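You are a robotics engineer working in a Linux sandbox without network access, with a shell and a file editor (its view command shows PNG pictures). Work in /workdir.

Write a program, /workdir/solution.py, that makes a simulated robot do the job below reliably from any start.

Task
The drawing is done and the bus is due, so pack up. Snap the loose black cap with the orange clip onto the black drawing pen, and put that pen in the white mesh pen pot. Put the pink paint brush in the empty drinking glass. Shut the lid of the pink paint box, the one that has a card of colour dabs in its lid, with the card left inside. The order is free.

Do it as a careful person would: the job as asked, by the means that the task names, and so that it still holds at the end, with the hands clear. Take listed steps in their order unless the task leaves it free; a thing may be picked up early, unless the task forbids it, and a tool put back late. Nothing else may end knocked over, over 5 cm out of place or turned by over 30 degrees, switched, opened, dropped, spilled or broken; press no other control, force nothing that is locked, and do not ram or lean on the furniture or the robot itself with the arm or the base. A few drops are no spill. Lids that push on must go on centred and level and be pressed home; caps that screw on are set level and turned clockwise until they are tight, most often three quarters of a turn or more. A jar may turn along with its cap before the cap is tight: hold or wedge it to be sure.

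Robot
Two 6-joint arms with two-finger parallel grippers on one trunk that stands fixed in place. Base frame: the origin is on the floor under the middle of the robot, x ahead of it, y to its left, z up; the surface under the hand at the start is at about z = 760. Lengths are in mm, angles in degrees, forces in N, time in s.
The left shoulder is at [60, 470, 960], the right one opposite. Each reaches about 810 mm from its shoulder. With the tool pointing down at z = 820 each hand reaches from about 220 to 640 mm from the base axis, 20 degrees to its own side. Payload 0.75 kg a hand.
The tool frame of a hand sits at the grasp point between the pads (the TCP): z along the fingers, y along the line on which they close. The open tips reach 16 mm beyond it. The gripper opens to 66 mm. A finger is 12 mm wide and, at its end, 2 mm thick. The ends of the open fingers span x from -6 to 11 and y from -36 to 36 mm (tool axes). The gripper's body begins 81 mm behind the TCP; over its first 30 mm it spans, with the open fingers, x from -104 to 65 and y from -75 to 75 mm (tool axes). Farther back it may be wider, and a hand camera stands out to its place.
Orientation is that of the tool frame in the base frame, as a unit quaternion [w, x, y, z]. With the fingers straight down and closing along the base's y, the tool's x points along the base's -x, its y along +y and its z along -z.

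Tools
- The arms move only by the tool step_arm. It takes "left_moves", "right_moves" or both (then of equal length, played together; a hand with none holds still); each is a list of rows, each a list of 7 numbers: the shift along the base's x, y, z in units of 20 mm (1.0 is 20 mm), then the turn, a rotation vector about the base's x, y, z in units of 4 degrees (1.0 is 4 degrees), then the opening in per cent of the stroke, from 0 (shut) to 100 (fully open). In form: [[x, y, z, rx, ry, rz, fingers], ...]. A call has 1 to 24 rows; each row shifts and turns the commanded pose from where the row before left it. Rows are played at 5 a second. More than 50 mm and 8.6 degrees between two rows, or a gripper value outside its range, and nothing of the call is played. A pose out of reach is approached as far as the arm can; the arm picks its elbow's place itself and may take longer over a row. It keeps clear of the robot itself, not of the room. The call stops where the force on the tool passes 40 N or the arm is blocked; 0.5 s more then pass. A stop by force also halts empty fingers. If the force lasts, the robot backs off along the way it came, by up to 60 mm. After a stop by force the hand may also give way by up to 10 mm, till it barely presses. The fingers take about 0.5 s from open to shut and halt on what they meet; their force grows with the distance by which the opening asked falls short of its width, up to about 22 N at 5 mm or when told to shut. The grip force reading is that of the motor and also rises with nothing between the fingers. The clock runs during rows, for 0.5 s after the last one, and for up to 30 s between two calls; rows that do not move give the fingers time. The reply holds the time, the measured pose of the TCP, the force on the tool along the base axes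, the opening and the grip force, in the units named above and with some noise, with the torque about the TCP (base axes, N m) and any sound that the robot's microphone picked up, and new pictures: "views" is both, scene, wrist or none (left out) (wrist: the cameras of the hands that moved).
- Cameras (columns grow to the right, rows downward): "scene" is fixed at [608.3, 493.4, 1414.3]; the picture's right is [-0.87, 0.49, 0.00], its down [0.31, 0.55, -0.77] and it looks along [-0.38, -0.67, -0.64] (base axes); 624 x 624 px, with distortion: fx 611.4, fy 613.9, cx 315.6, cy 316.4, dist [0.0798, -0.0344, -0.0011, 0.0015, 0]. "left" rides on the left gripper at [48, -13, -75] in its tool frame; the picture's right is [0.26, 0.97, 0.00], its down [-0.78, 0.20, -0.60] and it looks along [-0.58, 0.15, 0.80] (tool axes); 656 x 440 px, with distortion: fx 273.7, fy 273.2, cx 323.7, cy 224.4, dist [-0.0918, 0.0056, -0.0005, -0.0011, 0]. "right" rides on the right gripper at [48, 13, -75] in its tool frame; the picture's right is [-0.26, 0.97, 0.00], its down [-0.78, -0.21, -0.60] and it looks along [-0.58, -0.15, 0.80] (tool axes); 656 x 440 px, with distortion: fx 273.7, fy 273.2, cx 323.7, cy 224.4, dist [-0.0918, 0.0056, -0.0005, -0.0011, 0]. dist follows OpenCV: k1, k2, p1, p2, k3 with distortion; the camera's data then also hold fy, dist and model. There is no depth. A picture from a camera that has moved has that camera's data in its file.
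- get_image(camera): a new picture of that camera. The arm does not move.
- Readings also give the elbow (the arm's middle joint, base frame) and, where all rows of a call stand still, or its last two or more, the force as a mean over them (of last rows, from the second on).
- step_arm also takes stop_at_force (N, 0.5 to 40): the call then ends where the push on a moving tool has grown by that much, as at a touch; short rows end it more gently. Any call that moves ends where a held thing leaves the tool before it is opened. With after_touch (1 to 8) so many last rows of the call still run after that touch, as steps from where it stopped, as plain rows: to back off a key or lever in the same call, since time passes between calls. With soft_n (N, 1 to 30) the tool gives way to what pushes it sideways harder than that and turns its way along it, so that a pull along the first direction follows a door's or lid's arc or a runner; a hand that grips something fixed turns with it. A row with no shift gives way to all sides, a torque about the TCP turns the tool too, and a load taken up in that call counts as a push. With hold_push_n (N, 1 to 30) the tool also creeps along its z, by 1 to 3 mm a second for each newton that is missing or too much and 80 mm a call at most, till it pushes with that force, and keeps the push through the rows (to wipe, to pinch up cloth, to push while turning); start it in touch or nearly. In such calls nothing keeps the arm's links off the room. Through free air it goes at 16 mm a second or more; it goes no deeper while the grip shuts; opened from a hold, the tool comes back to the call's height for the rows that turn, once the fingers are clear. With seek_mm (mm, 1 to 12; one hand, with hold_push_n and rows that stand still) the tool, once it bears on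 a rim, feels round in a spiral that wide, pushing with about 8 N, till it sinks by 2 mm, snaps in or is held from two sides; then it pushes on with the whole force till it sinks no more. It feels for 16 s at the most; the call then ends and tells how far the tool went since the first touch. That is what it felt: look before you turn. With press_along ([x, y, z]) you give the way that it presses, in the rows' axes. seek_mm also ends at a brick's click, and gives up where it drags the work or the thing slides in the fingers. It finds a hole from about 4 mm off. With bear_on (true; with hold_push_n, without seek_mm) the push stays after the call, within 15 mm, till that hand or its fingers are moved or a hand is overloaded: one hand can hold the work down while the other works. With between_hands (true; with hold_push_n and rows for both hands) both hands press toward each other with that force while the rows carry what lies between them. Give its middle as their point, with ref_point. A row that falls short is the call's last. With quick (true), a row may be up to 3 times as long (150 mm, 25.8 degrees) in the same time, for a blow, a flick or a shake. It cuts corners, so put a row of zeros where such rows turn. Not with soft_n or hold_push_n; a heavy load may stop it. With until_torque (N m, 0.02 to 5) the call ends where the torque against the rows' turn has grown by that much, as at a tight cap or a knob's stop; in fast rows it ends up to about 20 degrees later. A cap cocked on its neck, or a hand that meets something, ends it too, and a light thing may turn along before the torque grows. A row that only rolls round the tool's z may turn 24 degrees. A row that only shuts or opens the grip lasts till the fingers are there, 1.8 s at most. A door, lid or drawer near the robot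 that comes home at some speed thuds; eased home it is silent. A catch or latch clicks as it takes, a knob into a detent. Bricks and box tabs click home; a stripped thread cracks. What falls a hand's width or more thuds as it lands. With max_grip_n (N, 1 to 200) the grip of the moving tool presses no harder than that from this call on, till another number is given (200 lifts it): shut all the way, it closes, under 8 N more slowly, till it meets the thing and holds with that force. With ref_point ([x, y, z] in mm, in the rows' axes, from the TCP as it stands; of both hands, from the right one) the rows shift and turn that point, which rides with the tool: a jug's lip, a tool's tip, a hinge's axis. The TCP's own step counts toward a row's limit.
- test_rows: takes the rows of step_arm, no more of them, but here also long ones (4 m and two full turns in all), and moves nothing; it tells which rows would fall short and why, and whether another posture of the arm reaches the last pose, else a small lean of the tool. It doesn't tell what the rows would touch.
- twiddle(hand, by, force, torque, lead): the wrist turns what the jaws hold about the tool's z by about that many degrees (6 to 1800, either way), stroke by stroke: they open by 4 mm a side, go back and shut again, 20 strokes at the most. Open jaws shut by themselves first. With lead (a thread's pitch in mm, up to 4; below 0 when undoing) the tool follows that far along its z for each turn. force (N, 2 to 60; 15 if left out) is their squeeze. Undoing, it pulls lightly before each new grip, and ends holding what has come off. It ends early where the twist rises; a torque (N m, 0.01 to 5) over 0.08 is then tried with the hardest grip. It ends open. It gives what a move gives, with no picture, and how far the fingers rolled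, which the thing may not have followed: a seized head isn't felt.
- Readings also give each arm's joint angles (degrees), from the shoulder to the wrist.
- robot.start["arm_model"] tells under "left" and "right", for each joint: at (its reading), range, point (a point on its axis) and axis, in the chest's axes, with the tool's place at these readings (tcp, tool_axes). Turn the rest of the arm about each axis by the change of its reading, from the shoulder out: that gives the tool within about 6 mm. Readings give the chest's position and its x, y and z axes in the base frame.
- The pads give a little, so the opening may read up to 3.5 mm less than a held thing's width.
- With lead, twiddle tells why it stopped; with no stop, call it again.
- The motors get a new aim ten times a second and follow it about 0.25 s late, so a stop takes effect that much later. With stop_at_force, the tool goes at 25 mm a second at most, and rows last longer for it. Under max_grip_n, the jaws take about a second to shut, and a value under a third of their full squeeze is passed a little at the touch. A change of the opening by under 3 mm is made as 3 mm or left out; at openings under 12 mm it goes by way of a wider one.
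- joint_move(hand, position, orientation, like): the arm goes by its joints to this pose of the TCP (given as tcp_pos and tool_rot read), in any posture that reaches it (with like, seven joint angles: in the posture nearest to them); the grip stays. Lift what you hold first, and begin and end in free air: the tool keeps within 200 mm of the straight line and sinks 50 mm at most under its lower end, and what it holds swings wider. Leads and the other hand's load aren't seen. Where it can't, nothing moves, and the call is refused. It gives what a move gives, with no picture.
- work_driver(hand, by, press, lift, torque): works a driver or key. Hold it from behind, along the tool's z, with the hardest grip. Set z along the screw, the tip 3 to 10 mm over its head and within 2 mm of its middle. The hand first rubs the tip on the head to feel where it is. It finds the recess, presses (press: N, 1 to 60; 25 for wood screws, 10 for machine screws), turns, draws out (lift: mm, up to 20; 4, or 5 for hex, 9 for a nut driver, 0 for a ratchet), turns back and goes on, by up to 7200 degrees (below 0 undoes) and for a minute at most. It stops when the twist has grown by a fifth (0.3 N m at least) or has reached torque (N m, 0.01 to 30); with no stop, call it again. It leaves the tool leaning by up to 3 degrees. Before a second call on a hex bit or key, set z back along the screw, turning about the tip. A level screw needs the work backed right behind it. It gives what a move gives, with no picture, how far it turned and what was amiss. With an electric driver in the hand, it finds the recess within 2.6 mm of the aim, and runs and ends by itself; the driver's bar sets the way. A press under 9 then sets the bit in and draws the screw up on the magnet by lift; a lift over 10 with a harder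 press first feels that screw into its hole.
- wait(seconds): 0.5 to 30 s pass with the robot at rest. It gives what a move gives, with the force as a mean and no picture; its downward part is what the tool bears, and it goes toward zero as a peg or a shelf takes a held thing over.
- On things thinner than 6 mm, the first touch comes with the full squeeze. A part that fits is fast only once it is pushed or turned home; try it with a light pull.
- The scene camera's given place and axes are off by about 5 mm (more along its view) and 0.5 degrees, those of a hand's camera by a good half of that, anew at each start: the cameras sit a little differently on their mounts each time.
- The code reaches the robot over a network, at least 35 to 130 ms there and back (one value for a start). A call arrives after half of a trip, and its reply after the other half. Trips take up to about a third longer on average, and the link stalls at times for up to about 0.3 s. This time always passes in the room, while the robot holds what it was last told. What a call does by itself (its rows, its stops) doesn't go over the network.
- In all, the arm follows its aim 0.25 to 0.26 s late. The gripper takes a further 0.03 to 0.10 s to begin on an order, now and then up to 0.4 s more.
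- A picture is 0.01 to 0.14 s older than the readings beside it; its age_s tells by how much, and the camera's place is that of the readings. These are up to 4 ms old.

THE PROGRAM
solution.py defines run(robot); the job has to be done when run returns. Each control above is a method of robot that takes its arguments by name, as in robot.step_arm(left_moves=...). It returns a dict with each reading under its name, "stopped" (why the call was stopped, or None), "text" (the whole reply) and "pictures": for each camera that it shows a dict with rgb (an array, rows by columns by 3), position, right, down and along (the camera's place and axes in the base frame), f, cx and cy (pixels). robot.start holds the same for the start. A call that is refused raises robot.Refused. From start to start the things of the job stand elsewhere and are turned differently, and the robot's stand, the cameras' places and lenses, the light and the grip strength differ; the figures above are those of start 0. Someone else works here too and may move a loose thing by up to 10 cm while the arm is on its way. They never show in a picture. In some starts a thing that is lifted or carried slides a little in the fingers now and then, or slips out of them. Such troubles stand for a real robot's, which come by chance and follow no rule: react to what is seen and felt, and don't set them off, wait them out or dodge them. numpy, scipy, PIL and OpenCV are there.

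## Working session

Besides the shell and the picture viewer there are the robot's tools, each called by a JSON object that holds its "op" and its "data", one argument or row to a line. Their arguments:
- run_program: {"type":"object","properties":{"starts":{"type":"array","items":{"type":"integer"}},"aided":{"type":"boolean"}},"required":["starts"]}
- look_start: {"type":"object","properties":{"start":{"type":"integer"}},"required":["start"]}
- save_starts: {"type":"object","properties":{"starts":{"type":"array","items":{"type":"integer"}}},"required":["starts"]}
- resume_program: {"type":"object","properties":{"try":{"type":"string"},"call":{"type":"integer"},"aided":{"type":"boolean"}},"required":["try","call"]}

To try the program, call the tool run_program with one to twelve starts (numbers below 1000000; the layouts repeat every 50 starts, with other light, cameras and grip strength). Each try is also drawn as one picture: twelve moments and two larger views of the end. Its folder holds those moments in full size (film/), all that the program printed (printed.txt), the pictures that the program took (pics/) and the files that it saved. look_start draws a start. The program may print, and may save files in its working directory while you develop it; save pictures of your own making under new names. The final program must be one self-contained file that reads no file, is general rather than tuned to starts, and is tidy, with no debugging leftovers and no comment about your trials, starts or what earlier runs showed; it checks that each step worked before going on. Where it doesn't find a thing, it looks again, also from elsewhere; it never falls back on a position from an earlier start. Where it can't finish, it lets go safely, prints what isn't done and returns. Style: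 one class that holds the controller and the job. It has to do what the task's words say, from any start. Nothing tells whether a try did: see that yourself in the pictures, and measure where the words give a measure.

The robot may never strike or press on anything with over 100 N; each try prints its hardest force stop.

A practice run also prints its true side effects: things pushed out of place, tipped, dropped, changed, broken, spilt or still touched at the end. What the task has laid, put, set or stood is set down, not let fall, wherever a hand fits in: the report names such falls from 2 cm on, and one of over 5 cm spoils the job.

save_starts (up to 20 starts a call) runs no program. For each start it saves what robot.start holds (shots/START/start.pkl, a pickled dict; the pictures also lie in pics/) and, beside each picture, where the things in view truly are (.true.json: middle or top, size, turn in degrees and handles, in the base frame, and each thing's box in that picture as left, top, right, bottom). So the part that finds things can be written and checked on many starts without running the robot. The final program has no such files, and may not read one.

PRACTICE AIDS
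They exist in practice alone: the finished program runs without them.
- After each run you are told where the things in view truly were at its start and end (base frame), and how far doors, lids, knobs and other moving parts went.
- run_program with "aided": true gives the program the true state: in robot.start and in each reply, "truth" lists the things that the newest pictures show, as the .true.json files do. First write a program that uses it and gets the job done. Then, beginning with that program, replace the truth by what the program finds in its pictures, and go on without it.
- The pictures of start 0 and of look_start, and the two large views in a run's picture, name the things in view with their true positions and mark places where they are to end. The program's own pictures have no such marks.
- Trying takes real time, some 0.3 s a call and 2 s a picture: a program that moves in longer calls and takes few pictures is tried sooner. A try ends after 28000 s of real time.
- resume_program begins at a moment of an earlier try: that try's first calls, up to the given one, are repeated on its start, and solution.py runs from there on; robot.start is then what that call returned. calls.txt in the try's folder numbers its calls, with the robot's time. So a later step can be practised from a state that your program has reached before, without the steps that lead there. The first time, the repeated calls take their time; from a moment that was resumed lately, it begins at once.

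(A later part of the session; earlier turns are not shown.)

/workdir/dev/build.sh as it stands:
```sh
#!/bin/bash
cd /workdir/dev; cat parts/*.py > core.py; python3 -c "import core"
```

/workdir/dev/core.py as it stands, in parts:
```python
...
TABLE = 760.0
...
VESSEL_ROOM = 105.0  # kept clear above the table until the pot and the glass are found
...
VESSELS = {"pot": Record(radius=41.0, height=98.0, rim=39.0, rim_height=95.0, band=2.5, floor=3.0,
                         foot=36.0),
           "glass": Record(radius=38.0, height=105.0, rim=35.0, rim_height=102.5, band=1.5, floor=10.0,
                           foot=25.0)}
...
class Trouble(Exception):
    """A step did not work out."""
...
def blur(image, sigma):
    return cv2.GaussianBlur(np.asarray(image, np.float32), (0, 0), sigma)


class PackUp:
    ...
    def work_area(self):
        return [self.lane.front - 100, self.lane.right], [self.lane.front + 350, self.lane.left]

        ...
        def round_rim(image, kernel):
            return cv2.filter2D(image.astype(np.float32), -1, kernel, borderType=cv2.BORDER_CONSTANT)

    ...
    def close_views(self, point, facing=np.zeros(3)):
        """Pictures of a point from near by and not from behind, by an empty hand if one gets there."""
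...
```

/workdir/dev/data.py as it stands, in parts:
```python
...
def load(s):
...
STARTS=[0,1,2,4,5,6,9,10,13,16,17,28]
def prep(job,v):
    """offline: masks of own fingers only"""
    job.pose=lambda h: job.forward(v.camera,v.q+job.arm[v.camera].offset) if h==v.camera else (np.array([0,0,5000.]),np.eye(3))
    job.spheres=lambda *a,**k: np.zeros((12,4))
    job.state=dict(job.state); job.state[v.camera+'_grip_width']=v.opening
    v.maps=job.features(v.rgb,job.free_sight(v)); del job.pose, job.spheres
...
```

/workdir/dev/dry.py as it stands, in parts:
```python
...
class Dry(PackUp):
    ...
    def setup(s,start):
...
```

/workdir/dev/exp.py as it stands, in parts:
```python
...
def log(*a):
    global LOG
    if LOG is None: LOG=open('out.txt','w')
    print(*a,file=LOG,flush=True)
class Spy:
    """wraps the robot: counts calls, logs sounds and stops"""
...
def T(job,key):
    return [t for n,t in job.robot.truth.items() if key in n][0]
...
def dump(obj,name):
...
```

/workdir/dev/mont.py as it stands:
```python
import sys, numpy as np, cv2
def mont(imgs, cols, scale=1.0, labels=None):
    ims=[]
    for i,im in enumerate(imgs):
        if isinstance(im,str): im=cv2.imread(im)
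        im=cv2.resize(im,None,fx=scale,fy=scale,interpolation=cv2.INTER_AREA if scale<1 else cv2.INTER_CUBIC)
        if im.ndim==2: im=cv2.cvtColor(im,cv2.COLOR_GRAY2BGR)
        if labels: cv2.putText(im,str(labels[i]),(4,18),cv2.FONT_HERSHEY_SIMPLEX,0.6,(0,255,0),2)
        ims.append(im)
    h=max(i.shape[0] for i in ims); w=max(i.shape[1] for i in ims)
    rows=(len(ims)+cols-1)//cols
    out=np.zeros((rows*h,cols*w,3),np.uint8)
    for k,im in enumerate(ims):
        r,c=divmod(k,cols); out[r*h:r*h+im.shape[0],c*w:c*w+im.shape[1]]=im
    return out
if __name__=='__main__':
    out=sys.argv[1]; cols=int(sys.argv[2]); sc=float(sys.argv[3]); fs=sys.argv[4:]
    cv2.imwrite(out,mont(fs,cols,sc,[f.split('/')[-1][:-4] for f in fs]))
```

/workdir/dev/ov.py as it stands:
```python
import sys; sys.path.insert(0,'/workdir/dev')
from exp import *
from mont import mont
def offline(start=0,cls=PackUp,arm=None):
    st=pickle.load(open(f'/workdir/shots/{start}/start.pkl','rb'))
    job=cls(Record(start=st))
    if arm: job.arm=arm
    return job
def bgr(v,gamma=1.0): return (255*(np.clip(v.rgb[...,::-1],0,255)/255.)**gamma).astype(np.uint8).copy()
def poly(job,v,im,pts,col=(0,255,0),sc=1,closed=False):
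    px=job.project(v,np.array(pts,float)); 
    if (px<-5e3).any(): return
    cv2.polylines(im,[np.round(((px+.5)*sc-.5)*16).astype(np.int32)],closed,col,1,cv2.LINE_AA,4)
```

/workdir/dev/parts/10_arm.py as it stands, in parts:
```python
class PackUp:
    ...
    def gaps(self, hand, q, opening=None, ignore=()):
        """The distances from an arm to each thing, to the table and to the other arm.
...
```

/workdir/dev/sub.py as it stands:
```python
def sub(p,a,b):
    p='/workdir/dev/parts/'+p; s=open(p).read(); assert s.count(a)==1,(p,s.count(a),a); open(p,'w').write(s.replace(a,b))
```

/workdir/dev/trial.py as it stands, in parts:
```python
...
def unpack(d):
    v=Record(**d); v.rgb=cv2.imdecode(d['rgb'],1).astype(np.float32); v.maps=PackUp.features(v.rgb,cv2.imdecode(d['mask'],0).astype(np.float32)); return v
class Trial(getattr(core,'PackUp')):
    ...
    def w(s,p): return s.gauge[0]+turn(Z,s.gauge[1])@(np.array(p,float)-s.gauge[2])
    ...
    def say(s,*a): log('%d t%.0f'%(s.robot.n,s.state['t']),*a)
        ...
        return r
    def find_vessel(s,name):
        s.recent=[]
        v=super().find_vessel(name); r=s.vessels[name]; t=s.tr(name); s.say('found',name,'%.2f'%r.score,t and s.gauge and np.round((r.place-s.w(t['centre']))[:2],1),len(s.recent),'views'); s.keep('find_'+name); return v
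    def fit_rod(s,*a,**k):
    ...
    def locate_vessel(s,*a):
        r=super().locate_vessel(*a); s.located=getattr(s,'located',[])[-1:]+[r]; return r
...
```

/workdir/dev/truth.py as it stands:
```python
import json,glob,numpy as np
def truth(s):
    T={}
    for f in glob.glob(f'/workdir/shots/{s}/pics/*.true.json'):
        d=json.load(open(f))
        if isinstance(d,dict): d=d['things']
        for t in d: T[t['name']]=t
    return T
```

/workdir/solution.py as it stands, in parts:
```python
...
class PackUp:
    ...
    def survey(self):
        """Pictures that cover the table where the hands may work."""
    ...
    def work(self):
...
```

```bash
cd /workdir/dev; export OMP_NUM_THREADS=1; cat > t24.py <<'E'
from dry import *
for k in (0,5,16):
    job=offline(k,Dry).setup(k); job.box.lid=0.
    n=len(job.survey()); del job.vessels['glass']
    try: m=len(job.survey())
    except Trouble as e: m=e
    print(k,'views with both vessels known',n,'| with the glass missing',m)
E
python3 t24.py; cd ..; printf "import sys; sys.path.insert(0,'/workdir/dev')\nfrom trial import *\nclass Stock(Trial):\n    def locate_vessel(s,name,views,*a):\n        r=super().locate_vessel(name,views,*a)\n        if len(views)>6: s.say('survey',name,r.place,'%%.2f'%%r.score,s.tr(name) and s.w(s.tr(name)['centre'])); s.recent=views; s.keep('survey_'+name)\n        return r\ndef run(robot): Stock(Spy(robot)).take_stock()\n" > solution.py; cat solution.py
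```

```text
0 views with both vessels known 9 | with the glass missing no hand gets a view of the table
5 views with both vessels known 9 | with the glass missing no hand gets a view of the table
16 views with both vessels known 9 | with the glass missing no hand gets a view of the table
import sys; sys.path.insert(0,'/workdir/dev')
from trial import *
class Stock(Trial):
    def locate_vessel(s,name,views,*a):
        r=super().locate_vessel(name,views,*a)
        if len(views)>6: s.say('survey',name,r.place,'%.2f'%r.score,s.tr(name) and s.w(s.tr(name)['centre'])); s.recent=views; s.keep('survey_'+name)
        return r
def run(robot): Stock(Spy(robot)).take_stock()
```

{"op": "run_program", "data": {
  "starts": [39],
  "aided": true
}}

```text
start 39: the program ran to its end; ended at 191 s after 101 calls; force stops 0; side effects: none; picture: runs/045_start39/film.png
truly, at the start (base frame, mm): black drawing pen middle [480.0, -53.0, 765.0], turned 0.0 degrees; pen pot middle [542.0, -55.0, 809.0], turned -96.0 degrees; round paint brush middle [358.0, -117.0, 763.0], turned -51.0 degrees; drinking glass middle [514.0, -188.0, 813.0], turned 72.0 degrees; new paint box lid middle [489.0, 130.0, 836.0], turned to 112.7 degrees (shut 0.0, open 185.0); colour swatch card middle [487.0, 130.0, 834.0], turned -90.0 degrees; new umber paint pan middle [375.0, 142.0, 775.0], turned -90.0 degrees; new olive paint pan middle [375.0, 124.0, 775.0], turned -90.0 degrees; new sap green paint pan middle [375.0, 161.0, 775.0], turned -90.0 degrees; new sepia paint pan middle [375.0, 105.0, 775.0], turned -90.0 degrees; new sienna paint pan middle [375.0, 180.0, 775.0], turned -90.0 degrees; new indigo paint pan middle [396.0, 142.0, 775.0], turned -90.0 degrees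; new slate paint pan middle [375.0, 87.0, 775.0], turned -90.0 degrees; new turquoise paint pan middle [396.0, 124.0, 775.0], turned -90.0 degrees; new sky blue paint pan middle [396.0, 161.0, 775.0], turned -90.0 degrees; new mint green paint pan middle [396.0, 105.0, 775.0], turned -90.0 degrees
truly, at the end (base frame, mm): black drawing pen middle [480.0, -53.0, 765.0], turned 0.0 degrees; pen pot middle [542.0, -55.0, 809.0], turned -96.0 degrees; round paint brush middle [358.0, -117.0, 763.0], turned -51.0 degrees; drinking glass middle [514.0, -188.0, 813.0], turned 72.0 degrees; new paint box lid middle [489.0, 130.0, 836.0], turned to 112.7 degrees (shut 0.0, open 185.0); colour swatch card middle [487.0, 130.0, 834.0], turned -90.0 degrees; new sand paint pan middle [437.0, 180.0, 775.0], turned -90.0 degrees; new rose red paint pan middle [416.0, 180.0, 775.0], turned -90.0 degrees; new deep yellow paint pan middle [437.0, 161.0, 775.0], turned -90.0 degrees; new vermilion paint pan middle [416.0, 161.0, 775.0], turned -90.0 degrees; new teal paint pan middle [396.0, 180.0, 775.0], turned -90.0 degrees; new lemon yellow paint pan middle [437.0, 142.0, 775.0], turned -90.0 degrees; new sky blue paint pan middle [396.0, 161.0, 775.0], turned -90.0 degrees; new magenta paint pan middle [416.0, 142.0, 775.0], turned -90.0 degrees; new sienna paint pan middle [375.0, 180.0, 775.0], turned -90.0 degrees; new orange paint pan middle [437.0, 124.0, 775.0], turned -90.0 degrees
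truly, parts that move: new paint box lid turns from 0 (shut) to 185 (open) degrees: 112.7 at the start, 112.7 to 112.7 on the way, 112.7 at the end; pocket journal cover turns from 0 (shut) to 180 (open) degrees: 180 at the start, 180 to 180 on the way, 180 at the end; top sketchbook page turns from 0 (shut) to 178 (open) degrees: -0 at the start, -0 to -0 on the way, -0 at the end
```

```bash
cd /workdir; cat runs/045_start39/out.txt | cut -c1-200; ls runs/045_start39; cd runs/044_start39/pics; python3 ../../../dev/mont.py /workdir/view/a.png 3 0.8 $(ls *.png | tail -17 | head -9)
```

```text
69 t142 box [399.75 126.39 760.  ] -0.3 113.5
101 t191 survey pot [538.56 -59.72 760.  ] 0.43 [540.88 -59.27 809.  ]
101 t191 survey glass [ 510.06 -191.72  760.  ] 0.38 [ 512.26 -192.14  813.  ]
101 t191 stock pot 0.43 glass 0.38 brush 0.62 pen 0.30 cap 0.33
calls.txt
film
film.png
out.txt
pics
printed.txt
solution.py
v01_survey_pot.pkl
v02_survey_glass.pkl
```

View /workdir/view/a.png

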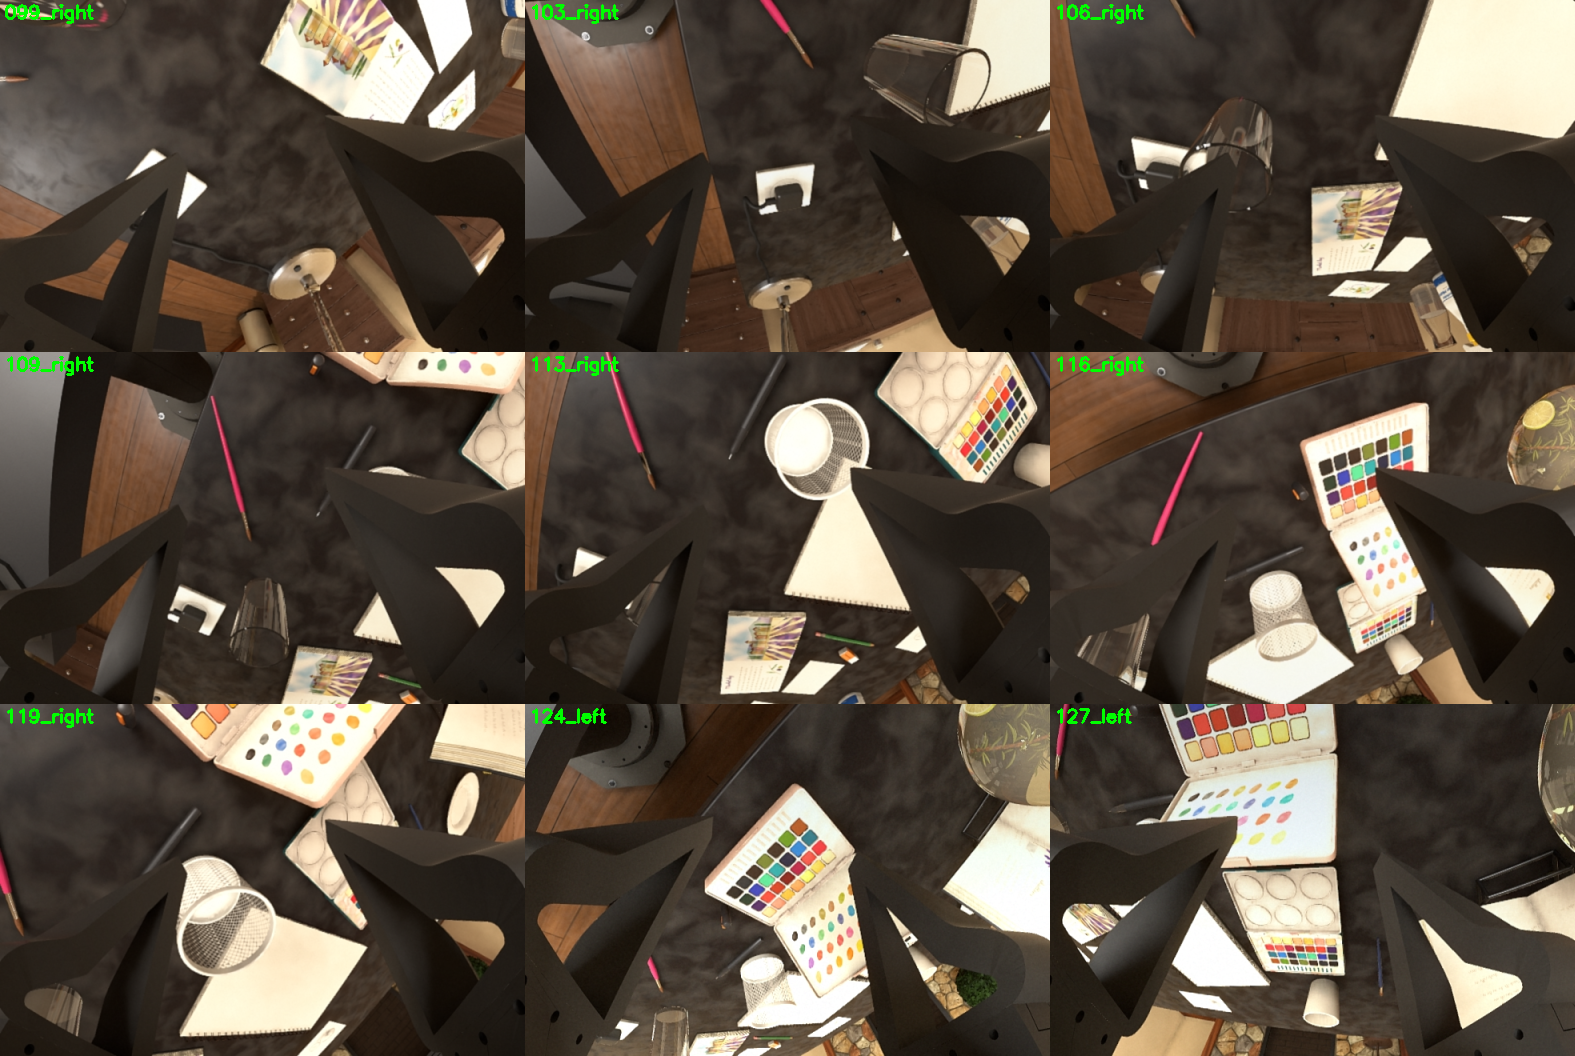

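```bash
cd /workdir/dev; export OMP_NUM_THREADS=1; cat data.py; cat > t25.py <<'E'
from trial import *
from ov import offline
import data,glob
np.set_printoptions(precision=2)
def false_peak(job,name,views,low,high,true):
    """best score farther than 60 from the true vessels: search in tiles"""
    best=(0,None)
    for x in np.arange(low[0],high[0],45):
        for y in np.arange(low[1],high[1],45):
            if all(np.linalg.norm(np.array([x+22,y+22])-t[:2])>75 for t in true):
                pass
    return best
E
sed -n 1,40p t4.py
```

```text
from ov import *
import glob
def load(s):
    d=glob.glob(f'/workdir/runs/01[78]_start{s}/views.pkl')[0]
    D=Record(**pickle.load(open(d,'rb')))
    for v in D.cal+D.views: v.rgb=v.rgb.astype(np.float32)
    job=offline(s,arm=D.arm); job.box=D.box; job.lane=D.lane; D.job=job
    lid=[t for n,t in D.truth.items() if 'box lid' in n][0]; tb=np.array(lid['pivot'])-[60,80,22]
    D.tb=tb
    D.w=lambda p: D.box.place+turn(Z,D.box.yaw)@(np.array(p,float)-tb)
    D.T=lambda k:[t for n,t in D.truth.items() if k in n][0]
    return D
STARTS=[0,1,2,4,5,6,9,10,13,16,17,28]
def prep(job,v):
    """offline: masks of own fingers only"""
    job.pose=lambda h: job.forward(v.camera,v.q+job.arm[v.camera].offset) if h==v.camera else (np.array([0,0,5000.]),np.eye(3))
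    job.spheres=lambda *a,**k: np.zeros((12,4))
    job.state=dict(job.state); job.state[v.camera+'_grip_width']=v.opening
    v.maps=job.features(v.rgb,job.free_sight(v)); del job.pose, job.spheres
def true_rod(D,name):
    k={'pen':'drawing pen','cap':'pen cap','brush':'round paint'}[name]; T_=D.T(k); c=D.w(T_['centre'])
    ax=Z if name=='cap' else heading(T_['yaw']+D.box.yaw+(90 if name=='pen' else 0))
    return c-ax*RODS[name].length/2,ax
from data import *
from trial import unpack
from multiprocessing import Pool
def survey(s):
    D=load(s); job=D.job; job.vessels={}; job.rods={}
    for a in job.arm.values(): a.load=None
    for v in D.views: prep(job,v)
    out=['%2d'%s]
    for n in VESSELS: job.vessels[n]=job.locate_vessel(n,D.views,*job.work_area())
    for n in ('pen','cap','brush'):
        F=job.locate_rod(n,D.views,*job.work_area()); e,a=true_rod(D,n); c=e+a*RODS[n].length/2
        g=[f for f in F if np.linalg.norm(job.middle(f)-c)<12 and (n=='brush' or f.axes[:,2]@a>0.9)]; o=[f for f in F if np.linalg.norm(job.middle(f)-c)>25]
        out+=['|',n,'%.2f'%g[0].score if g else ' -- ','false %.2f'%(o[0].score if o else 0),np.round(job.middle(g[0])-c)[:2] if g else '']
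    return ' '.join(map(str,out))
def close(f):
    d=pickle.load(open(f,'rb')); n=d['rod'].name; job=offline(0); job.box=d['box']; job.lane=d['lane']; job.vessels=d['vessels']
    views=[unpack(v) for v in d['views'][-3:]]; c=d['truth'][n][0]
    F=job.locate_rod(n,views,c-170,c+170); g=[x for x in F if np.linalg.norm(job.middle(x)-c)<12 and x.axes[:,2]@d['rod'].axes[:,2]>.9]; o=[x for x in F if not any(x is y for y in g)]
    return '%s %s %s false %.2f (was %.2f) %s'%(f[8:-4],'%.2f'%g[0].score if g else '--',np.round(job.middle(g[0])-c,1) if g else '',o[0].score if o else 0,d['rod'].score,np.round(job.middle(o[0])-c) if o else '')
if __name__=='__main__':
    P=Pool(2)
    if 's' in sys.argv[1]:
        for r in P.imap(survey,STARTS): print(r,flush=True)
    if 'c' in sys.argv[1]:
        for r in P.imap(close,[f for f in sorted(glob.glob(sys.argv[2] if len(sys.argv)>2 else '../runs/02[26]*/v*find*')) if f[-7:-4] in('pen','cap','ush')]): print(r,flush=True)
```

```bash
cd /workdir/dev; export OMP_NUM_THREADS=1; sed -i 's/^    job.spheres=lambda \*a,\*\*k: np.zeros((12,4))/    job.spheres=lambda *a,**k: np.zeros((12,4)); job.joints=lambda h: None/; s/del job.pose, job.spheres$/del job.pose, job.spheres, job.joints/' data.py; time python3 t25.py
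```

```text
 0 | pot true 0.42 false 0.14 seen 1.5 at [ 187. -100.] | glass true 0.37 false 0.23 seen 0.5 at [ 152. -574.]
 1 | pot true 0.38 false 0.19 seen 0.9 at [179.  65.] | glass true 0.35 false 0.24 seen 1.0 at [170.  67.]
 2 | pot true 0.43 false 0.17 seen 2.0 at [178.  12.] | glass true 0.38 false 0.29 seen 0.2 at [ 24. 209.]
 4 | pot true 0.42 false 0.14 seen 1.6 at [174.   0.] | glass true 0.37 false 0.22 seen 0.5 at [-151.   23.]
 5 | pot true 0.42 false 0.16 seen 1.8 at [168. -91.] | glass true 0.37 false 0.21 seen 0.5 at [-140. -505.]
 6 | pot true 0.39 false 0.16 seen 0.8 at [-58.  10.] | glass true 0.34 false 0.23 seen 0.6 at [-142. -164.]
 9 | pot true 0.49 false 0.16 seen 1.7 at [-34.   8.] | glass true 0.38 false 0.29 seen 0.3 at [-144. -135.]
10 | pot true 0.44 false 0.14 seen 1.9 at [172.  18.] | glass true 0.33 false 0.26 seen 0.3 at [-148.   17.]
13 | pot true 0.45 false 0.18 seen 0.8 at [-54.  16.] | glass true 0.36 false 0.20 seen 0.3 at [-112. -536.]
16 | pot true 0.40 false 0.20 seen 1.8 at [168.  -5.] | glass true 0.29 false 0.20 seen 1.5 at [  10. -539.]
17 | pot true 0.34 false 0.19 seen 1.9 at [176.  14.] | glass true 0.38 false 0.30 seen 0.2 at [ 22. 209.]
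28 | pot true 0.48 false 0.18 seen 0.4 at [-152. -118.] | glass true 0.34 false 0.29 seen 0.3 at [-148. -115.]
pot 139 false pct [0.12 0.16 0.19 0.2 ]
    038_start18/v01_find_cap true 0.00 false 0.20 seen 1.0 at [ 98. -67.]
    032_start27/v06_find_pot true 0.46 false 0.20 seen 1.7 at [ 179. -135.]
    033_start14/v06_find_cap true 0.00 false 0.18 seen 1.1 at [-42. -59.]
    033_start11/v01_find_cap true -0.00 false 0.18 seen 0.6 at [  70. -209.]
    032_start17/v02_find_pen true 0.40 false 0.17 seen 0.7 at [ 202. -169.]
glass 139 false pct [0.2  0.25 0.28 0.46]
    032_start13/v06_find_pot true 0.05 false 0.46 seen 1.7 at [ 174. -378.]
    033_start9/v02_find_pen true -0.00 false 0.28 seen 0.8 at [ 199. -239.]
    032_start22/v19_find_brush true 0.38 false 0.28 seen 0.8 at [ -22. -354.]
    033_start6/v02_find_pen true 0.00 false 0.27 seen 0.7 at [  27. -102.]
    033_start14/v06_find_cap true 0.00 false 0.26 seen 0.5 at [ -42. -283.]
real	0m19.287s
user	0m32.263s
sys	0m4.447s
```

```bash
cd /workdir/dev; export OMP_NUM_THREADS=1; cat > t26.py <<'E'
from t25 import *
def opts(job,n,views,low,high,t):
    g,s,tot=smap(job,n,views,low,high); far=np.linalg.norm(g[...,:2]-t[:2],axis=2)>20; seen=np.maximum(tot-.25,0)
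    out=[]
    for d in (0,.25,.5,1):
        r=s*tot/(tot+d); out+=[(r*~far).max(),(r*far).max()]
    return out+[seen.flat[(s*~far).argmax()]]
def survey(s):
    D=load(s); job=D.job; job.vessels={}; job.rods={}
    for a in job.arm.values(): a.load=None
    for v in D.views: prep(job,v)
    out=[]
    for n,k in (('pot','pen pot'),('glass','drinking')):
        t=D.w(D.T(k)['centre']); out.append(opts(job,n,D.views,*job.work_area(),t)); job.vessels[n]=Record(place=t)
    return out
def close(f):
    d=pickle.load(open(f,'rb')); job=offline(0); job.box=d['box']; job.lane=d['lane']; n=f.split('find_')[1][:-4]; job.vessels=d['vessels']
    views=[unpack(v) for v in d['views'][-3:]]; t=d['vessels'][n].place
    return opts(job,n,views,t-120,t+120,t)
if __name__=='__main__':
    P=Pool(2); np.set_printoptions(precision=2,suppress=True,linewidth=150)
    R=np.array(P.map(survey,STARTS)); print(R[:,1]); print('pot min/max',R[:,0].min(0),R[:,0].max(0))
    for n in VESSELS:
        R=np.array(P.map(close,sorted(glob.glob('../runs/0[34]*/v*find_%s.pkl'%n)))); print(n,len(R),'\n',np.percentile(R,[0,5,50,95,100],axis=0))
E
time python3 t26.py
```

```text
[[0.37 0.23 0.35 0.19 0.32 0.16 0.29 0.13 3.21]
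 [0.35 0.24 0.32 0.2  0.29 0.17 0.25 0.13 2.46]
 [0.38 0.29 0.34 0.19 0.31 0.14 0.27 0.12 2.19]
 [0.37 0.22 0.32 0.17 0.28 0.14 0.22 0.12 1.32]
 [0.37 0.21 0.34 0.17 0.31 0.15 0.27 0.14 2.63]
 [0.34 0.23 0.31 0.17 0.29 0.15 0.25 0.11 2.62]
 [0.38 0.29 0.35 0.2  0.32 0.16 0.27 0.11 2.25]
 [0.33 0.26 0.3  0.19 0.28 0.16 0.24 0.13 2.57]
 [0.36 0.2  0.33 0.16 0.3  0.14 0.26 0.12 2.33]
 [0.29 0.2  0.27 0.18 0.25 0.16 0.22 0.13 2.8 ]
 [0.38 0.3  0.34 0.19 0.31 0.14 0.27 0.12 2.25]
 [0.34 0.29 0.31 0.2  0.29 0.16 0.25 0.11 2.49]]
pot min/max [0.34 0.14 0.31 0.12 0.29 0.11 0.23 0.08 1.31] [0.49 0.2  0.45 0.18 0.42 0.16 0.37 0.14 3.23]
pot 62 
 [[0.31 0.08 0.29 0.07 0.27 0.06 0.23 0.05 2.37]
 [0.38 0.09 0.35 0.08 0.33 0.07 0.28 0.06 2.44]
 [0.47 0.13 0.43 0.11 0.4  0.1  0.35 0.08 2.69]
 [0.53 0.16 0.49 0.14 0.46 0.12 0.41 0.1  2.9 ]
 [0.56 0.19 0.51 0.17 0.48 0.15 0.42 0.12 2.99]]
glass 62 
 [[0.32 0.13 0.3  0.12 0.28 0.11 0.24 0.09 2.43]
 [0.33 0.15 0.3  0.13 0.28 0.12 0.25 0.09 2.53]
 [0.39 0.18 0.36 0.15 0.33 0.13 0.29 0.11 2.79]
 [0.45 0.23 0.42 0.19 0.39 0.16 0.34 0.13 3.  ]
 [0.46 0.28 0.43 0.21 0.4  0.18 0.35 0.15 3.  ]]
real	0m14.835s
user	0m24.512s
sys	0m3.210s
```

```bash
cd /workdir/dev; export OMP_NUM_THREADS=1; cat > ed.py <<'E'
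from sub import sub as _sub
import glob
def sub(a,b):
    f=[f.split('/')[-1] for f in glob.glob('/workdir/dev/parts/*.py') if a in open(f).read()]; assert len(f)==1,(f,a); _sub(f[0],a,b)
E
python3 - <<'E'
from ed import sub
sub('''        gaps = [points[:, 2] - TABLE - VESSEL_ROOM] if len(self.vessels) < len(VESSELS) else []
''','''        gaps = []
''')
sub('''        if "table" not in ignore:
            gaps.append(height.min() - 10)
''','''        if len(self.vessels) < len(VESSELS):
            gaps.append(height.min() - VESSEL_ROOM)
        if "table" not in ignore:
            gaps.append(height.min() - 10)
''')
sub('''    def locate_vessel(self, name, views, low, high, trusted=False):
        """Where, between two corners, views show a circle of edges at the height of a vessel's rim most clearly."""
''','''    def locate_vessel(self, name, views, low, high, glance=False):
        """Where, between two corners, views show a circle of edges at the height of a vessel's rim most clearly.

        Unless it is a mere glance, a place counts for less if few views show it, or only far ones.
        """
''')
sub('''weight = weight > 0 if trusted else weight''','''weight = weight > 0 if glance else weight''')
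sub('''        total = round_rim(weights, band) + 0.25
        score = (round_rim(edges.real, radial.real) + round_rim(edges.imag, radial.imag)) / total
        score -= blur(score, 8)
        white = round_rim(weights - black, band) / total
''','''        seen = round_rim(weights, band)
        score = round_rim(edges.real, radial.real) + round_rim(edges.imag, radial.imag)
        score /= seen + (0.25 if glance else 0.75)
        score -= blur(score, 8)
        white = round_rim(weights - black, band) / (seen + 0.25)
''')
sub('''        grid, score, total = (image[30:-30, 30:-30] for image in (grid, score, total))''','''        grid, score, seen = (image[30:-30, 30:-30] for image in (grid, score, seen))''')
sub('''score=score[best], seen=total[best] - 0.25)''','''score=score[best], seen=seen[best])''')
sub('''    def find_vessel(self, name):
        """Looks closely at where a vessel was last seen and, if it is gone, all over the table.

        Gives the last views.
        """
        guess = self.vessels.get(name)
        for _ in range(5):
            if not guess:
                self.vessels.pop(name, None)
                guess = self.locate_vessel(name, self.survey(), *self.work_area())
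            views = self.close_views(guess.place + VESSELS[name].height * Z)
            if not views:
                raise Trouble("no hand gets a view of the %s" % name)
            found = self.locate_vessel(name, views, guess.place - 120, guess.place + 120)
            if found.score < 0.2:
                guess = None
                continue
            moved = np.linalg.norm(found.place - guess.place) > 20
            self.vessels[name] = guess = found
            if not moved and found.score > 0.24:
                return views
        raise Trouble("the %s was not found" % name)
''','''    def find_vessel(self, name, guess=None):
        """Looks closely at a guess or at where a vessel was last seen and, if it is not there, all over the table.

        Gives the last views.
        """
        last_seen = self.vessels.get(name)
        guess = guess or last_seen
        try:
            for _ in range(6):
                if not guess:
                    self.vessels.pop(name, None)
                    guess = self.locate_vessel(name, self.survey(), *self.work_area())
                views = self.close_views(guess.place + VESSELS[name].height * Z)
                found = views and self.locate_vessel(name, views, guess.place - 120, guess.place + 120)
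                if not found or found.score < 0.185:
                    guess = None
                    continue
                moved = np.linalg.norm(found.place - guess.place) > 20
                self.vessels[name] = guess = found
                if not moved and found.score > 0.21:
                    return views
            raise Trouble("the %s was not found" % name)
        finally:
            if last_seen:
                self.vessels.setdefault(name, last_seen)
''')
sub('''            if vessel.score > 0.22:
                self.vessels[name] = vessel
            else:
                self.find_vessel(name)
''','''            if vessel.score > 0.24:
                self.vessels[name] = vessel
            else:
                self.find_vessel(name, vessel)
''')
E
bash build.sh; sed -i 's/    def find_vessel(s,name):/    def find_vessel(s,name,*a):/; s/v=super().find_vessel(name);/v=super().find_vessel(name,*a);/' trial.py
python3 t24.py
cat > t27.py <<'E'
from data import *
from trial import unpack
from multiprocessing import Pool
def survey(s):
    D=load(s); job=D.job; job.vessels={}; job.rods={}
    for a in job.arm.values(): a.load=None
    for v in D.views: prep(job,v)
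    out=[]
    for n,k in (('pot','pen pot'),('glass','drinking')):
        t=D.w(D.T(k)['centre']); r=job.vessels[n]=job.locate_vessel(n,D.views,*job.work_area()); out+=[r.score,np.linalg.norm((r.place-t)[:2])]
    return out
def close(f):
    d=pickle.load(open(f,'rb')); job=offline(0); job.box=d['box']; job.lane=d['lane']; n=f.split('find_')[1][:-4]; job.vessels=d['vessels']
    views=[unpack(v) for v in d['views'][-3:]]; t=d['vessels'][n].place; r=job.locate_vessel(n,views,t-120,t+120)
    return r.score,np.linalg.norm(r.place-t)
if __name__=='__main__':
    P=Pool(2); np.set_printoptions(precision=2,suppress=True,linewidth=150)
    print(np.array(P.map(survey,STARTS)).T)
    for n in VESSELS:
        R=np.array(P.map(close,sorted(glob.glob('../runs/0[34]*/v*find_%s.pkl'%n)))); print(n,len(R),np.percentile(R,[0,5,50,95,100],axis=0).T)
E
python3 t27.py
```

```text
0 views with both vessels known 9 | with the glass missing 9
5 views with both vessels known 9 | with the glass missing 9
16 views with both vessels known 9 | with the glass missing 9
[[0.35 0.29 0.34 0.37 0.35 0.3  0.42 0.35 0.37 0.3  0.29 0.38]
 [1.87 1.73 0.4  1.42 2.25 2.33 1.44 1.66 3.14 3.29 0.45 0.72]
 [0.32 0.29 0.31 0.28 0.31 0.29 0.32 0.28 0.3  0.25 0.31 0.29]
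 [0.9  1.05 2.14 1.96 1.82 1.2  1.8  0.33 1.59 2.78 2.26 5.67]]
pot 62 [[0.27 0.33 0.4  0.46 0.48]
 [0.   0.   0.   0.   1.5 ]]
glass 62 [[0.28 0.28 0.33 0.39 0.4 ]
 [0.   0.   0.   0.   0.  ]]
```

```bash
cd /workdir; cat > dev/faulty2.py <<'E'
from trial import *
import json
class Faulty(Trial):
    """wrong beliefs, each once"""
    faults=()
    def take(s,k):
        if k in s.faults: s.faults.remove(k); s.say('FAULT',k); return True
    def locate_vessel(s,name,views,*a):
        r=super().locate_vessel(name,views,*a)
        if len(views)>6:
            s.say('  survey',name,np.round(r.place),'%.2f'%r.score,len(views))
            if name=='glass':
                if s.take('false'): r.place=s.box.place+[22,209,0]
                elif s.take('doubt'): r.place=s.box.place+[22,209,0]; r.score=.2
        return r
    def stow(s,name,vessel):
        if vessel=='pot' and s.take('pot'): s.vessels['pot'].place=s.vessels['pot'].place+[-150,-150,0]
        super().stow(name,vessel)
    def lower_into(s,hand,name):
        if name=='glass' and s.take('glass'): s.vessels['glass'].place=s.box.place+[-20,-140,0]; raise Trouble('injected')
        return super().lower_into(hand,name)
    def shut_lid(s):
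        if s.take('box'): s.box.place=s.box.place+[25,-40,0]; s.box.yaw+=12
        super().shut_lid()
def run(robot):
    plans=json.load(open('/tmp/faults.json')); job=Faulty(Spy(robot)); job.faults=plans[0]; json.dump(plans[1:],open('/tmp/faults.json','w'))
    log('FAULTS',job.faults); job.work()
E
printf "import sys; sys.path.insert(0,'/workdir/dev')\nfrom faulty2 import run\n" > solution.py; echo '[["false"],["doubt","pot"],["box","glass"],[]]' > /tmp/faults.json
```

```text
(no output)
```

{"op": "run_program", "data": {
  "starts": [39,85,86,30],
  "aided": true
}}

```text
start 39: the program ran to its end; ended at 796 s after 353 calls; force stops 0; side effects: none; picture: runs/046_start39/film.png
truly, at the start (base frame, mm): black drawing pen middle [480.0, -53.0, 765.0], turned 0.0 degrees; pen pot middle [542.0, -55.0, 809.0], turned -96.0 degrees; round paint brush middle [358.0, -117.0, 763.0], turned -51.0 degrees; drinking glass middle [514.0, -188.0, 813.0], turned 72.0 degrees; new paint box lid middle [489.0, 130.0, 836.0], turned to 112.7 degrees (shut 0.0, open 185.0); colour swatch card middle [487.0, 130.0, 834.0], turned -90.0 degrees; new umber paint pan middle [375.0, 142.0, 775.0], turned -90.0 degrees; new olive paint pan middle [375.0, 124.0, 775.0], turned -90.0 degrees; new sap green paint pan middle [375.0, 161.0, 775.0], turned -90.0 degrees; new sepia paint pan middle [375.0, 105.0, 775.0], turned -90.0 degrees; new sienna paint pan middle [375.0, 180.0, 775.0], turned -90.0 degrees; new indigo paint pan middle [396.0, 142.0, 775.0], turned -90.0 degrees; new slate paint pan middle [375.0, 87.0, 775.0], turned -90.0 degrees; new turquoise paint pan middle [396.0, 124.0, 775.0], turned -90.0 degrees; new sky blue paint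 pan middle [396.0, 161.0, 775.0], turned -90.0 degrees; new mint green paint pan middle [396.0, 105.0, 775.0], turned -90.0 degrees
truly, at the end (base frame, mm): black drawing pen middle [529.0, 31.0, 823.0], turned 80.0 degrees; pen pot middle [537.0, 23.0, 809.0], turned -97.0 degrees; round paint brush middle [487.0, -192.0, 859.0], turned -177.0 degrees; drinking glass middle [514.0, -188.0, 813.0], turned 72.0 degrees; new paint box lid middle [397.0, 132.0, 788.0], turned to -0.0 degrees (shut 0.0, open 185.0); rosemary sprig middle [438.0, 494.0, 884.0], turned -91.0 degrees; rosemary sprig middle [441.0, 465.0, 879.0], turned -85.0 degrees; glass water jug middle [459.0, 497.0, 873.0], turned -90.0 degrees; desk lamp plug middle [390.0, -360.0, 772.0], turned -90.0 degrees; desk lamp cord middle [340.0, -482.0, 767.0]; new paint box middle [397.0, 132.0, 771.0], turned -91.0 degrees; black pen cap middle [516.0, 52.0, 872.0], turned 145.0 degrees
truly, parts that move: new paint box lid turns from 0 (shut) to 185 (open) degrees: 112.7 at the start, -0 to 112.7 on the way, -0 at the end; pocket journal cover turns from 0 (shut) to 180 (open) degrees: 180 at the start, 180 to 180 on the way, 180 at the end; top sketchbook page turns from 0 (shut) to 178 (open) degrees: -0 at the start, -0 to -0 on the way, -0 at the end; used paint box lid turns from 0 (shut) to 185 (open) degrees: 183.2 at the start, 183.2 to 183.2 on the way, 183.2 at the end
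Trouble: the brush is no longer where it was

start 85: the program ran to its end; ended at 915 s after 427 calls; force stops 0; side effects: none; picture: runs/046_start85/film.png
truly, at the start (base frame, mm): black drawing pen middle [480.0, -53.0, 765.0], turned 0.0 degrees; pen pot middle [560.0, -80.0, 809.0], turned -90.0 degrees; round paint brush middle [390.0, -226.0, 763.0], turned 63.0 degrees; drinking glass middle [542.0, -234.0, 813.0], turned -105.0 degrees; new paint box lid middle [489.0, 130.0, 836.0], turned to 112.7 degrees (shut 0.0, open 185.0); colour swatch card middle [487.0, 130.0, 834.0], turned -90.0 degrees; new umber paint pan middle [375.0, 142.0, 775.0], turned -90.0 degrees; new olive paint pan middle [375.0, 124.0, 775.0], turned -90.0 degrees; new sap green paint pan middle [375.0, 161.0, 775.0], turned -90.0 degrees; new sepia paint pan middle [375.0, 105.0, 775.0], turned -90.0 degrees; new sienna paint pan middle [375.0, 180.0, 775.0], turned -90.0 degrees; new indigo paint pan middle [396.0, 142.0, 775.0], turned -90.0 degrees; new turquoise paint pan middle [396.0, 124.0, 775.0], turned -90.0 degrees; new sky blue paint pan middle [396.0, 161.0, 775.0], turned -90.0 degrees; new slate paint pan middle [375.0, 87.0, 775.0], turned -90.0 degrees; new mint green paint pan middle [396.0, 105.0, 775.0], turned -90.0 degrees
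truly, at the end (base frame, mm): black drawing pen middle [579.0, -84.0, 833.0], turned -138.0 degrees; pen pot middle [560.0, -80.0, 809.0], turned -90.0 degrees; round paint brush middle [564.0, -235.0, 851.0], turned 2.0 degrees; drinking glass middle [542.0, -234.0, 813.0], turned -105.0 degrees; new paint box lid middle [397.0, 132.0, 788.0], turned to -0.0 degrees (shut 0.0, open 185.0); desk lamp plug middle [390.0, -360.0, 772.0], turned -90.0 degrees; glass water jug middle [459.0, 497.0, 873.0], turned -90.0 degrees; desk lamp cord middle [340.0, -482.0, 767.0]; new paint box middle [397.0, 132.0, 771.0], turned -90.0 degrees
truly, parts that move: new paint box lid turns from 0 (shut) to 185 (open) degrees: 112.7 at the start, -0 to 112.7 on the way, -0 at the end; desk lamp switch slides from 0 (shut) to 2 (open) mm: -0 at the start, -0 to -0 on the way, -0 at the end; pocket journal cover turns from 0 (shut) to 180 (open) degrees: 180 at the start, 180 to 180 on the way, 180 at the end; top sketchbook page turns from 0 (shut) to 178 (open) degrees: -0 at the start, -0 to -0 on the way, -0 at the end; used paint box lid turns from 0 (shut) to 185 (open) degrees: 183.2 at the start, 183.2 to 183.2 on the way, 183.2 at the end

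start 86: the program ran to its end; ended at 753 s after 354 calls; force stops 0; side effects: none; picture: runs/046_start86/film.png
truly, at the start (base frame, mm): black drawing pen middle [530.0, -53.0, 765.0], turned 0.0 degrees; pen pot middle [610.0, -80.0, 809.0], turned -90.0 degrees; round paint brush middle [464.0, -222.0, 763.0], turned -56.0 degrees; drinking glass middle [585.0, -180.0, 813.0], turned -78.0 degrees; new paint box lid middle [539.0, 130.0, 836.0], turned to 112.7 degrees (shut 0.0, open 185.0); new olive paint pan middle [425.0, 124.0, 775.0], turned -90.0 degrees; new sepia paint pan middle [425.0, 105.0, 775.0], turned -90.0 degrees; new umber paint pan middle [425.0, 142.0, 775.0], turned -90.0 degrees; new slate paint pan middle [425.0, 87.0, 775.0], turned -90.0 degrees; new sap green paint pan middle [425.0, 161.0, 775.0], turned -90.0 degrees; new black paint pan middle [425.0, 68.0, 775.0], turned -90.0 degrees; new sienna paint pan middle [425.0, 180.0, 775.0], turned -90.0 degrees; new turquoise paint pan middle [446.0, 124.0, 775.0], turned -90.0 degrees; new mint green paint pan middle [446.0, 105.0, 775.0], turned -90.0 degrees; colour swatch card middle [537.0, 130.0, 834.0], turned -90.0 degrees; new indigo paint pan middle [446.0, 142.0, 775.0], turned -90.0 degrees
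truly, at the end (base frame, mm): black drawing pen middle [591.0, -82.0, 833.0], turned -178.0 degrees; pen pot middle [610.0, -80.0, 809.0], turned -90.0 degrees; round paint brush middle [521.0, -136.0, 852.0], turned -26.0 degrees; drinking glass middle [503.0, -125.0, 813.0], turned -86.0 degrees; new paint box lid middle [448.0, 130.0, 788.0], turned to -0.0 degrees (shut 0.0, open 185.0); rosemary sprig middle [488.0, 494.0, 884.0], turned -91.0 degrees; desk lamp plug middle [440.0, -360.0, 772.0], turned -90.0 degrees; rosemary sprig middle [491.0, 465.0, 879.0], turned -85.0 degrees; rosemary sprig middle [508.0, 461.0, 833.0], turned -90.0 degrees; glass water jug middle [509.0, 497.0, 873.0], turned -90.0 degrees; desk lamp cord middle [390.0, -482.0, 767.0]; new paint box middle [448.0, 130.0, 771.0], turned -90.0 degrees
truly, parts that move: new paint box lid turns from 0 (shut) to 185 (open) degrees: 112.7 at the start, -0 to 112.7 on the way, -0 at the end; pocket journal cover turns from 0 (shut) to 180 (open) degrees: 180 at the start, 180 to 180 on the way, 180 at the end; desk lamp switch slides from 0 (shut) to 2 (open) mm: -0 at the start, -0 to -0 on the way, -0 at the end; top sketchbook page turns from 0 (shut) to 178 (open) degrees: -0 at the start, -0 to -0 on the way, -0 at the end; used paint box lid turns from 0 (shut) to 185 (open) degrees: 183.2 at the start, 183.2 to 183.2 on the way, 183.2 at the end

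start 30: the program ran to its end; ended at 836 s after 385 calls; force stops 0; side effects: none; picture: runs/046_start30/film.png
truly, at the start (base frame, mm): black drawing pen middle [480.0, -103.0, 765.0], turned 0.0 degrees; pen pot middle [544.0, -147.0, 809.0], turned 176.0 degrees; round paint brush middle [307.0, -284.0, 763.0], turned 101.0 degrees; drinking glass middle [507.0, -380.0, 813.0], turned -100.0 degrees; new paint box lid middle [489.0, 80.0, 836.0], turned to 112.7 degrees (shut 0.0, open 185.0); new olive paint pan middle [375.0, 74.0, 775.0], turned -90.0 degrees; new sepia paint pan middle [375.0, 55.0, 775.0], turned -90.0 degrees; new umber paint pan middle [375.0, 92.0, 775.0], turned -90.0 degrees; new slate paint pan middle [375.0, 37.0, 775.0], turned -90.0 degrees; new sap green paint pan middle [375.0, 111.0, 775.0], turned -90.0 degrees; new black paint pan middle [375.0, 18.0, 775.0], turned -90.0 degrees; new sienna paint pan middle [375.0, 130.0, 775.0], turned -90.0 degrees; new turquoise paint pan middle [396.0, 74.0, 775.0], turned -90.0 degrees; new mint green paint pan middle [396.0, 55.0, 775.0], turned -90.0 degrees; colour swatch card middle [487.0, 80.0, 834.0], turned -90.0 degrees; new indigo paint pan middle [396.0, 92.0, 775.0], turned -90.0 degrees
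truly, at the end (base frame, mm): black drawing pen middle [564.0, -148.0, 833.0], turned 169.0 degrees; pen pot middle [544.0, -147.0, 809.0], turned 176.0 degrees; round paint brush middle [520.0, -397.0, 851.0], turned -51.0 degrees; drinking glass middle [507.0, -380.0, 813.0], turned -100.0 degrees; new paint box lid middle [398.0, 81.0, 788.0], turned to -0.0 degrees (shut 0.0, open 185.0); rosemary sprig middle [438.0, 444.0, 884.0], turned -91.0 degrees; rosemary sprig middle [441.0, 415.0, 879.0], turned -85.0 degrees; glass water jug middle [459.0, 447.0, 873.0], turned -90.0 degrees; desk lamp plug middle [390.0, -410.0, 772.0], turned -90.0 degrees; desk lamp cord middle [340.0, -532.0, 767.0]; new paint box middle [399.0, 81.0, 771.0], turned -90.0 degrees
truly, parts that move: new paint box lid turns from 0 (shut) to 185 (open) degrees: 112.7 at the start, -0 to 112.7 on the way, -0 at the end; pocket journal cover turns from 0 (shut) to 180 (open) degrees: 180 at the start, 180 to 180 on the way, 180 at the end; top sketchbook page turns from 0 (shut) to 178 (open) degrees: -0 at the start, -0 to -0 on the way, -0 at the end; used paint box lid turns from 0 (shut) to 185 (open) degrees: 183.2 at the start, 183.2 to 183.2 on the way, 183.2 at the end; desk lamp switch slides from 0 (shut) to 2 (open) mm: -0 at the start, -0 to -0 on the way, -0 at the end
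Trouble: the paint box has been moved
Trouble: injected
```

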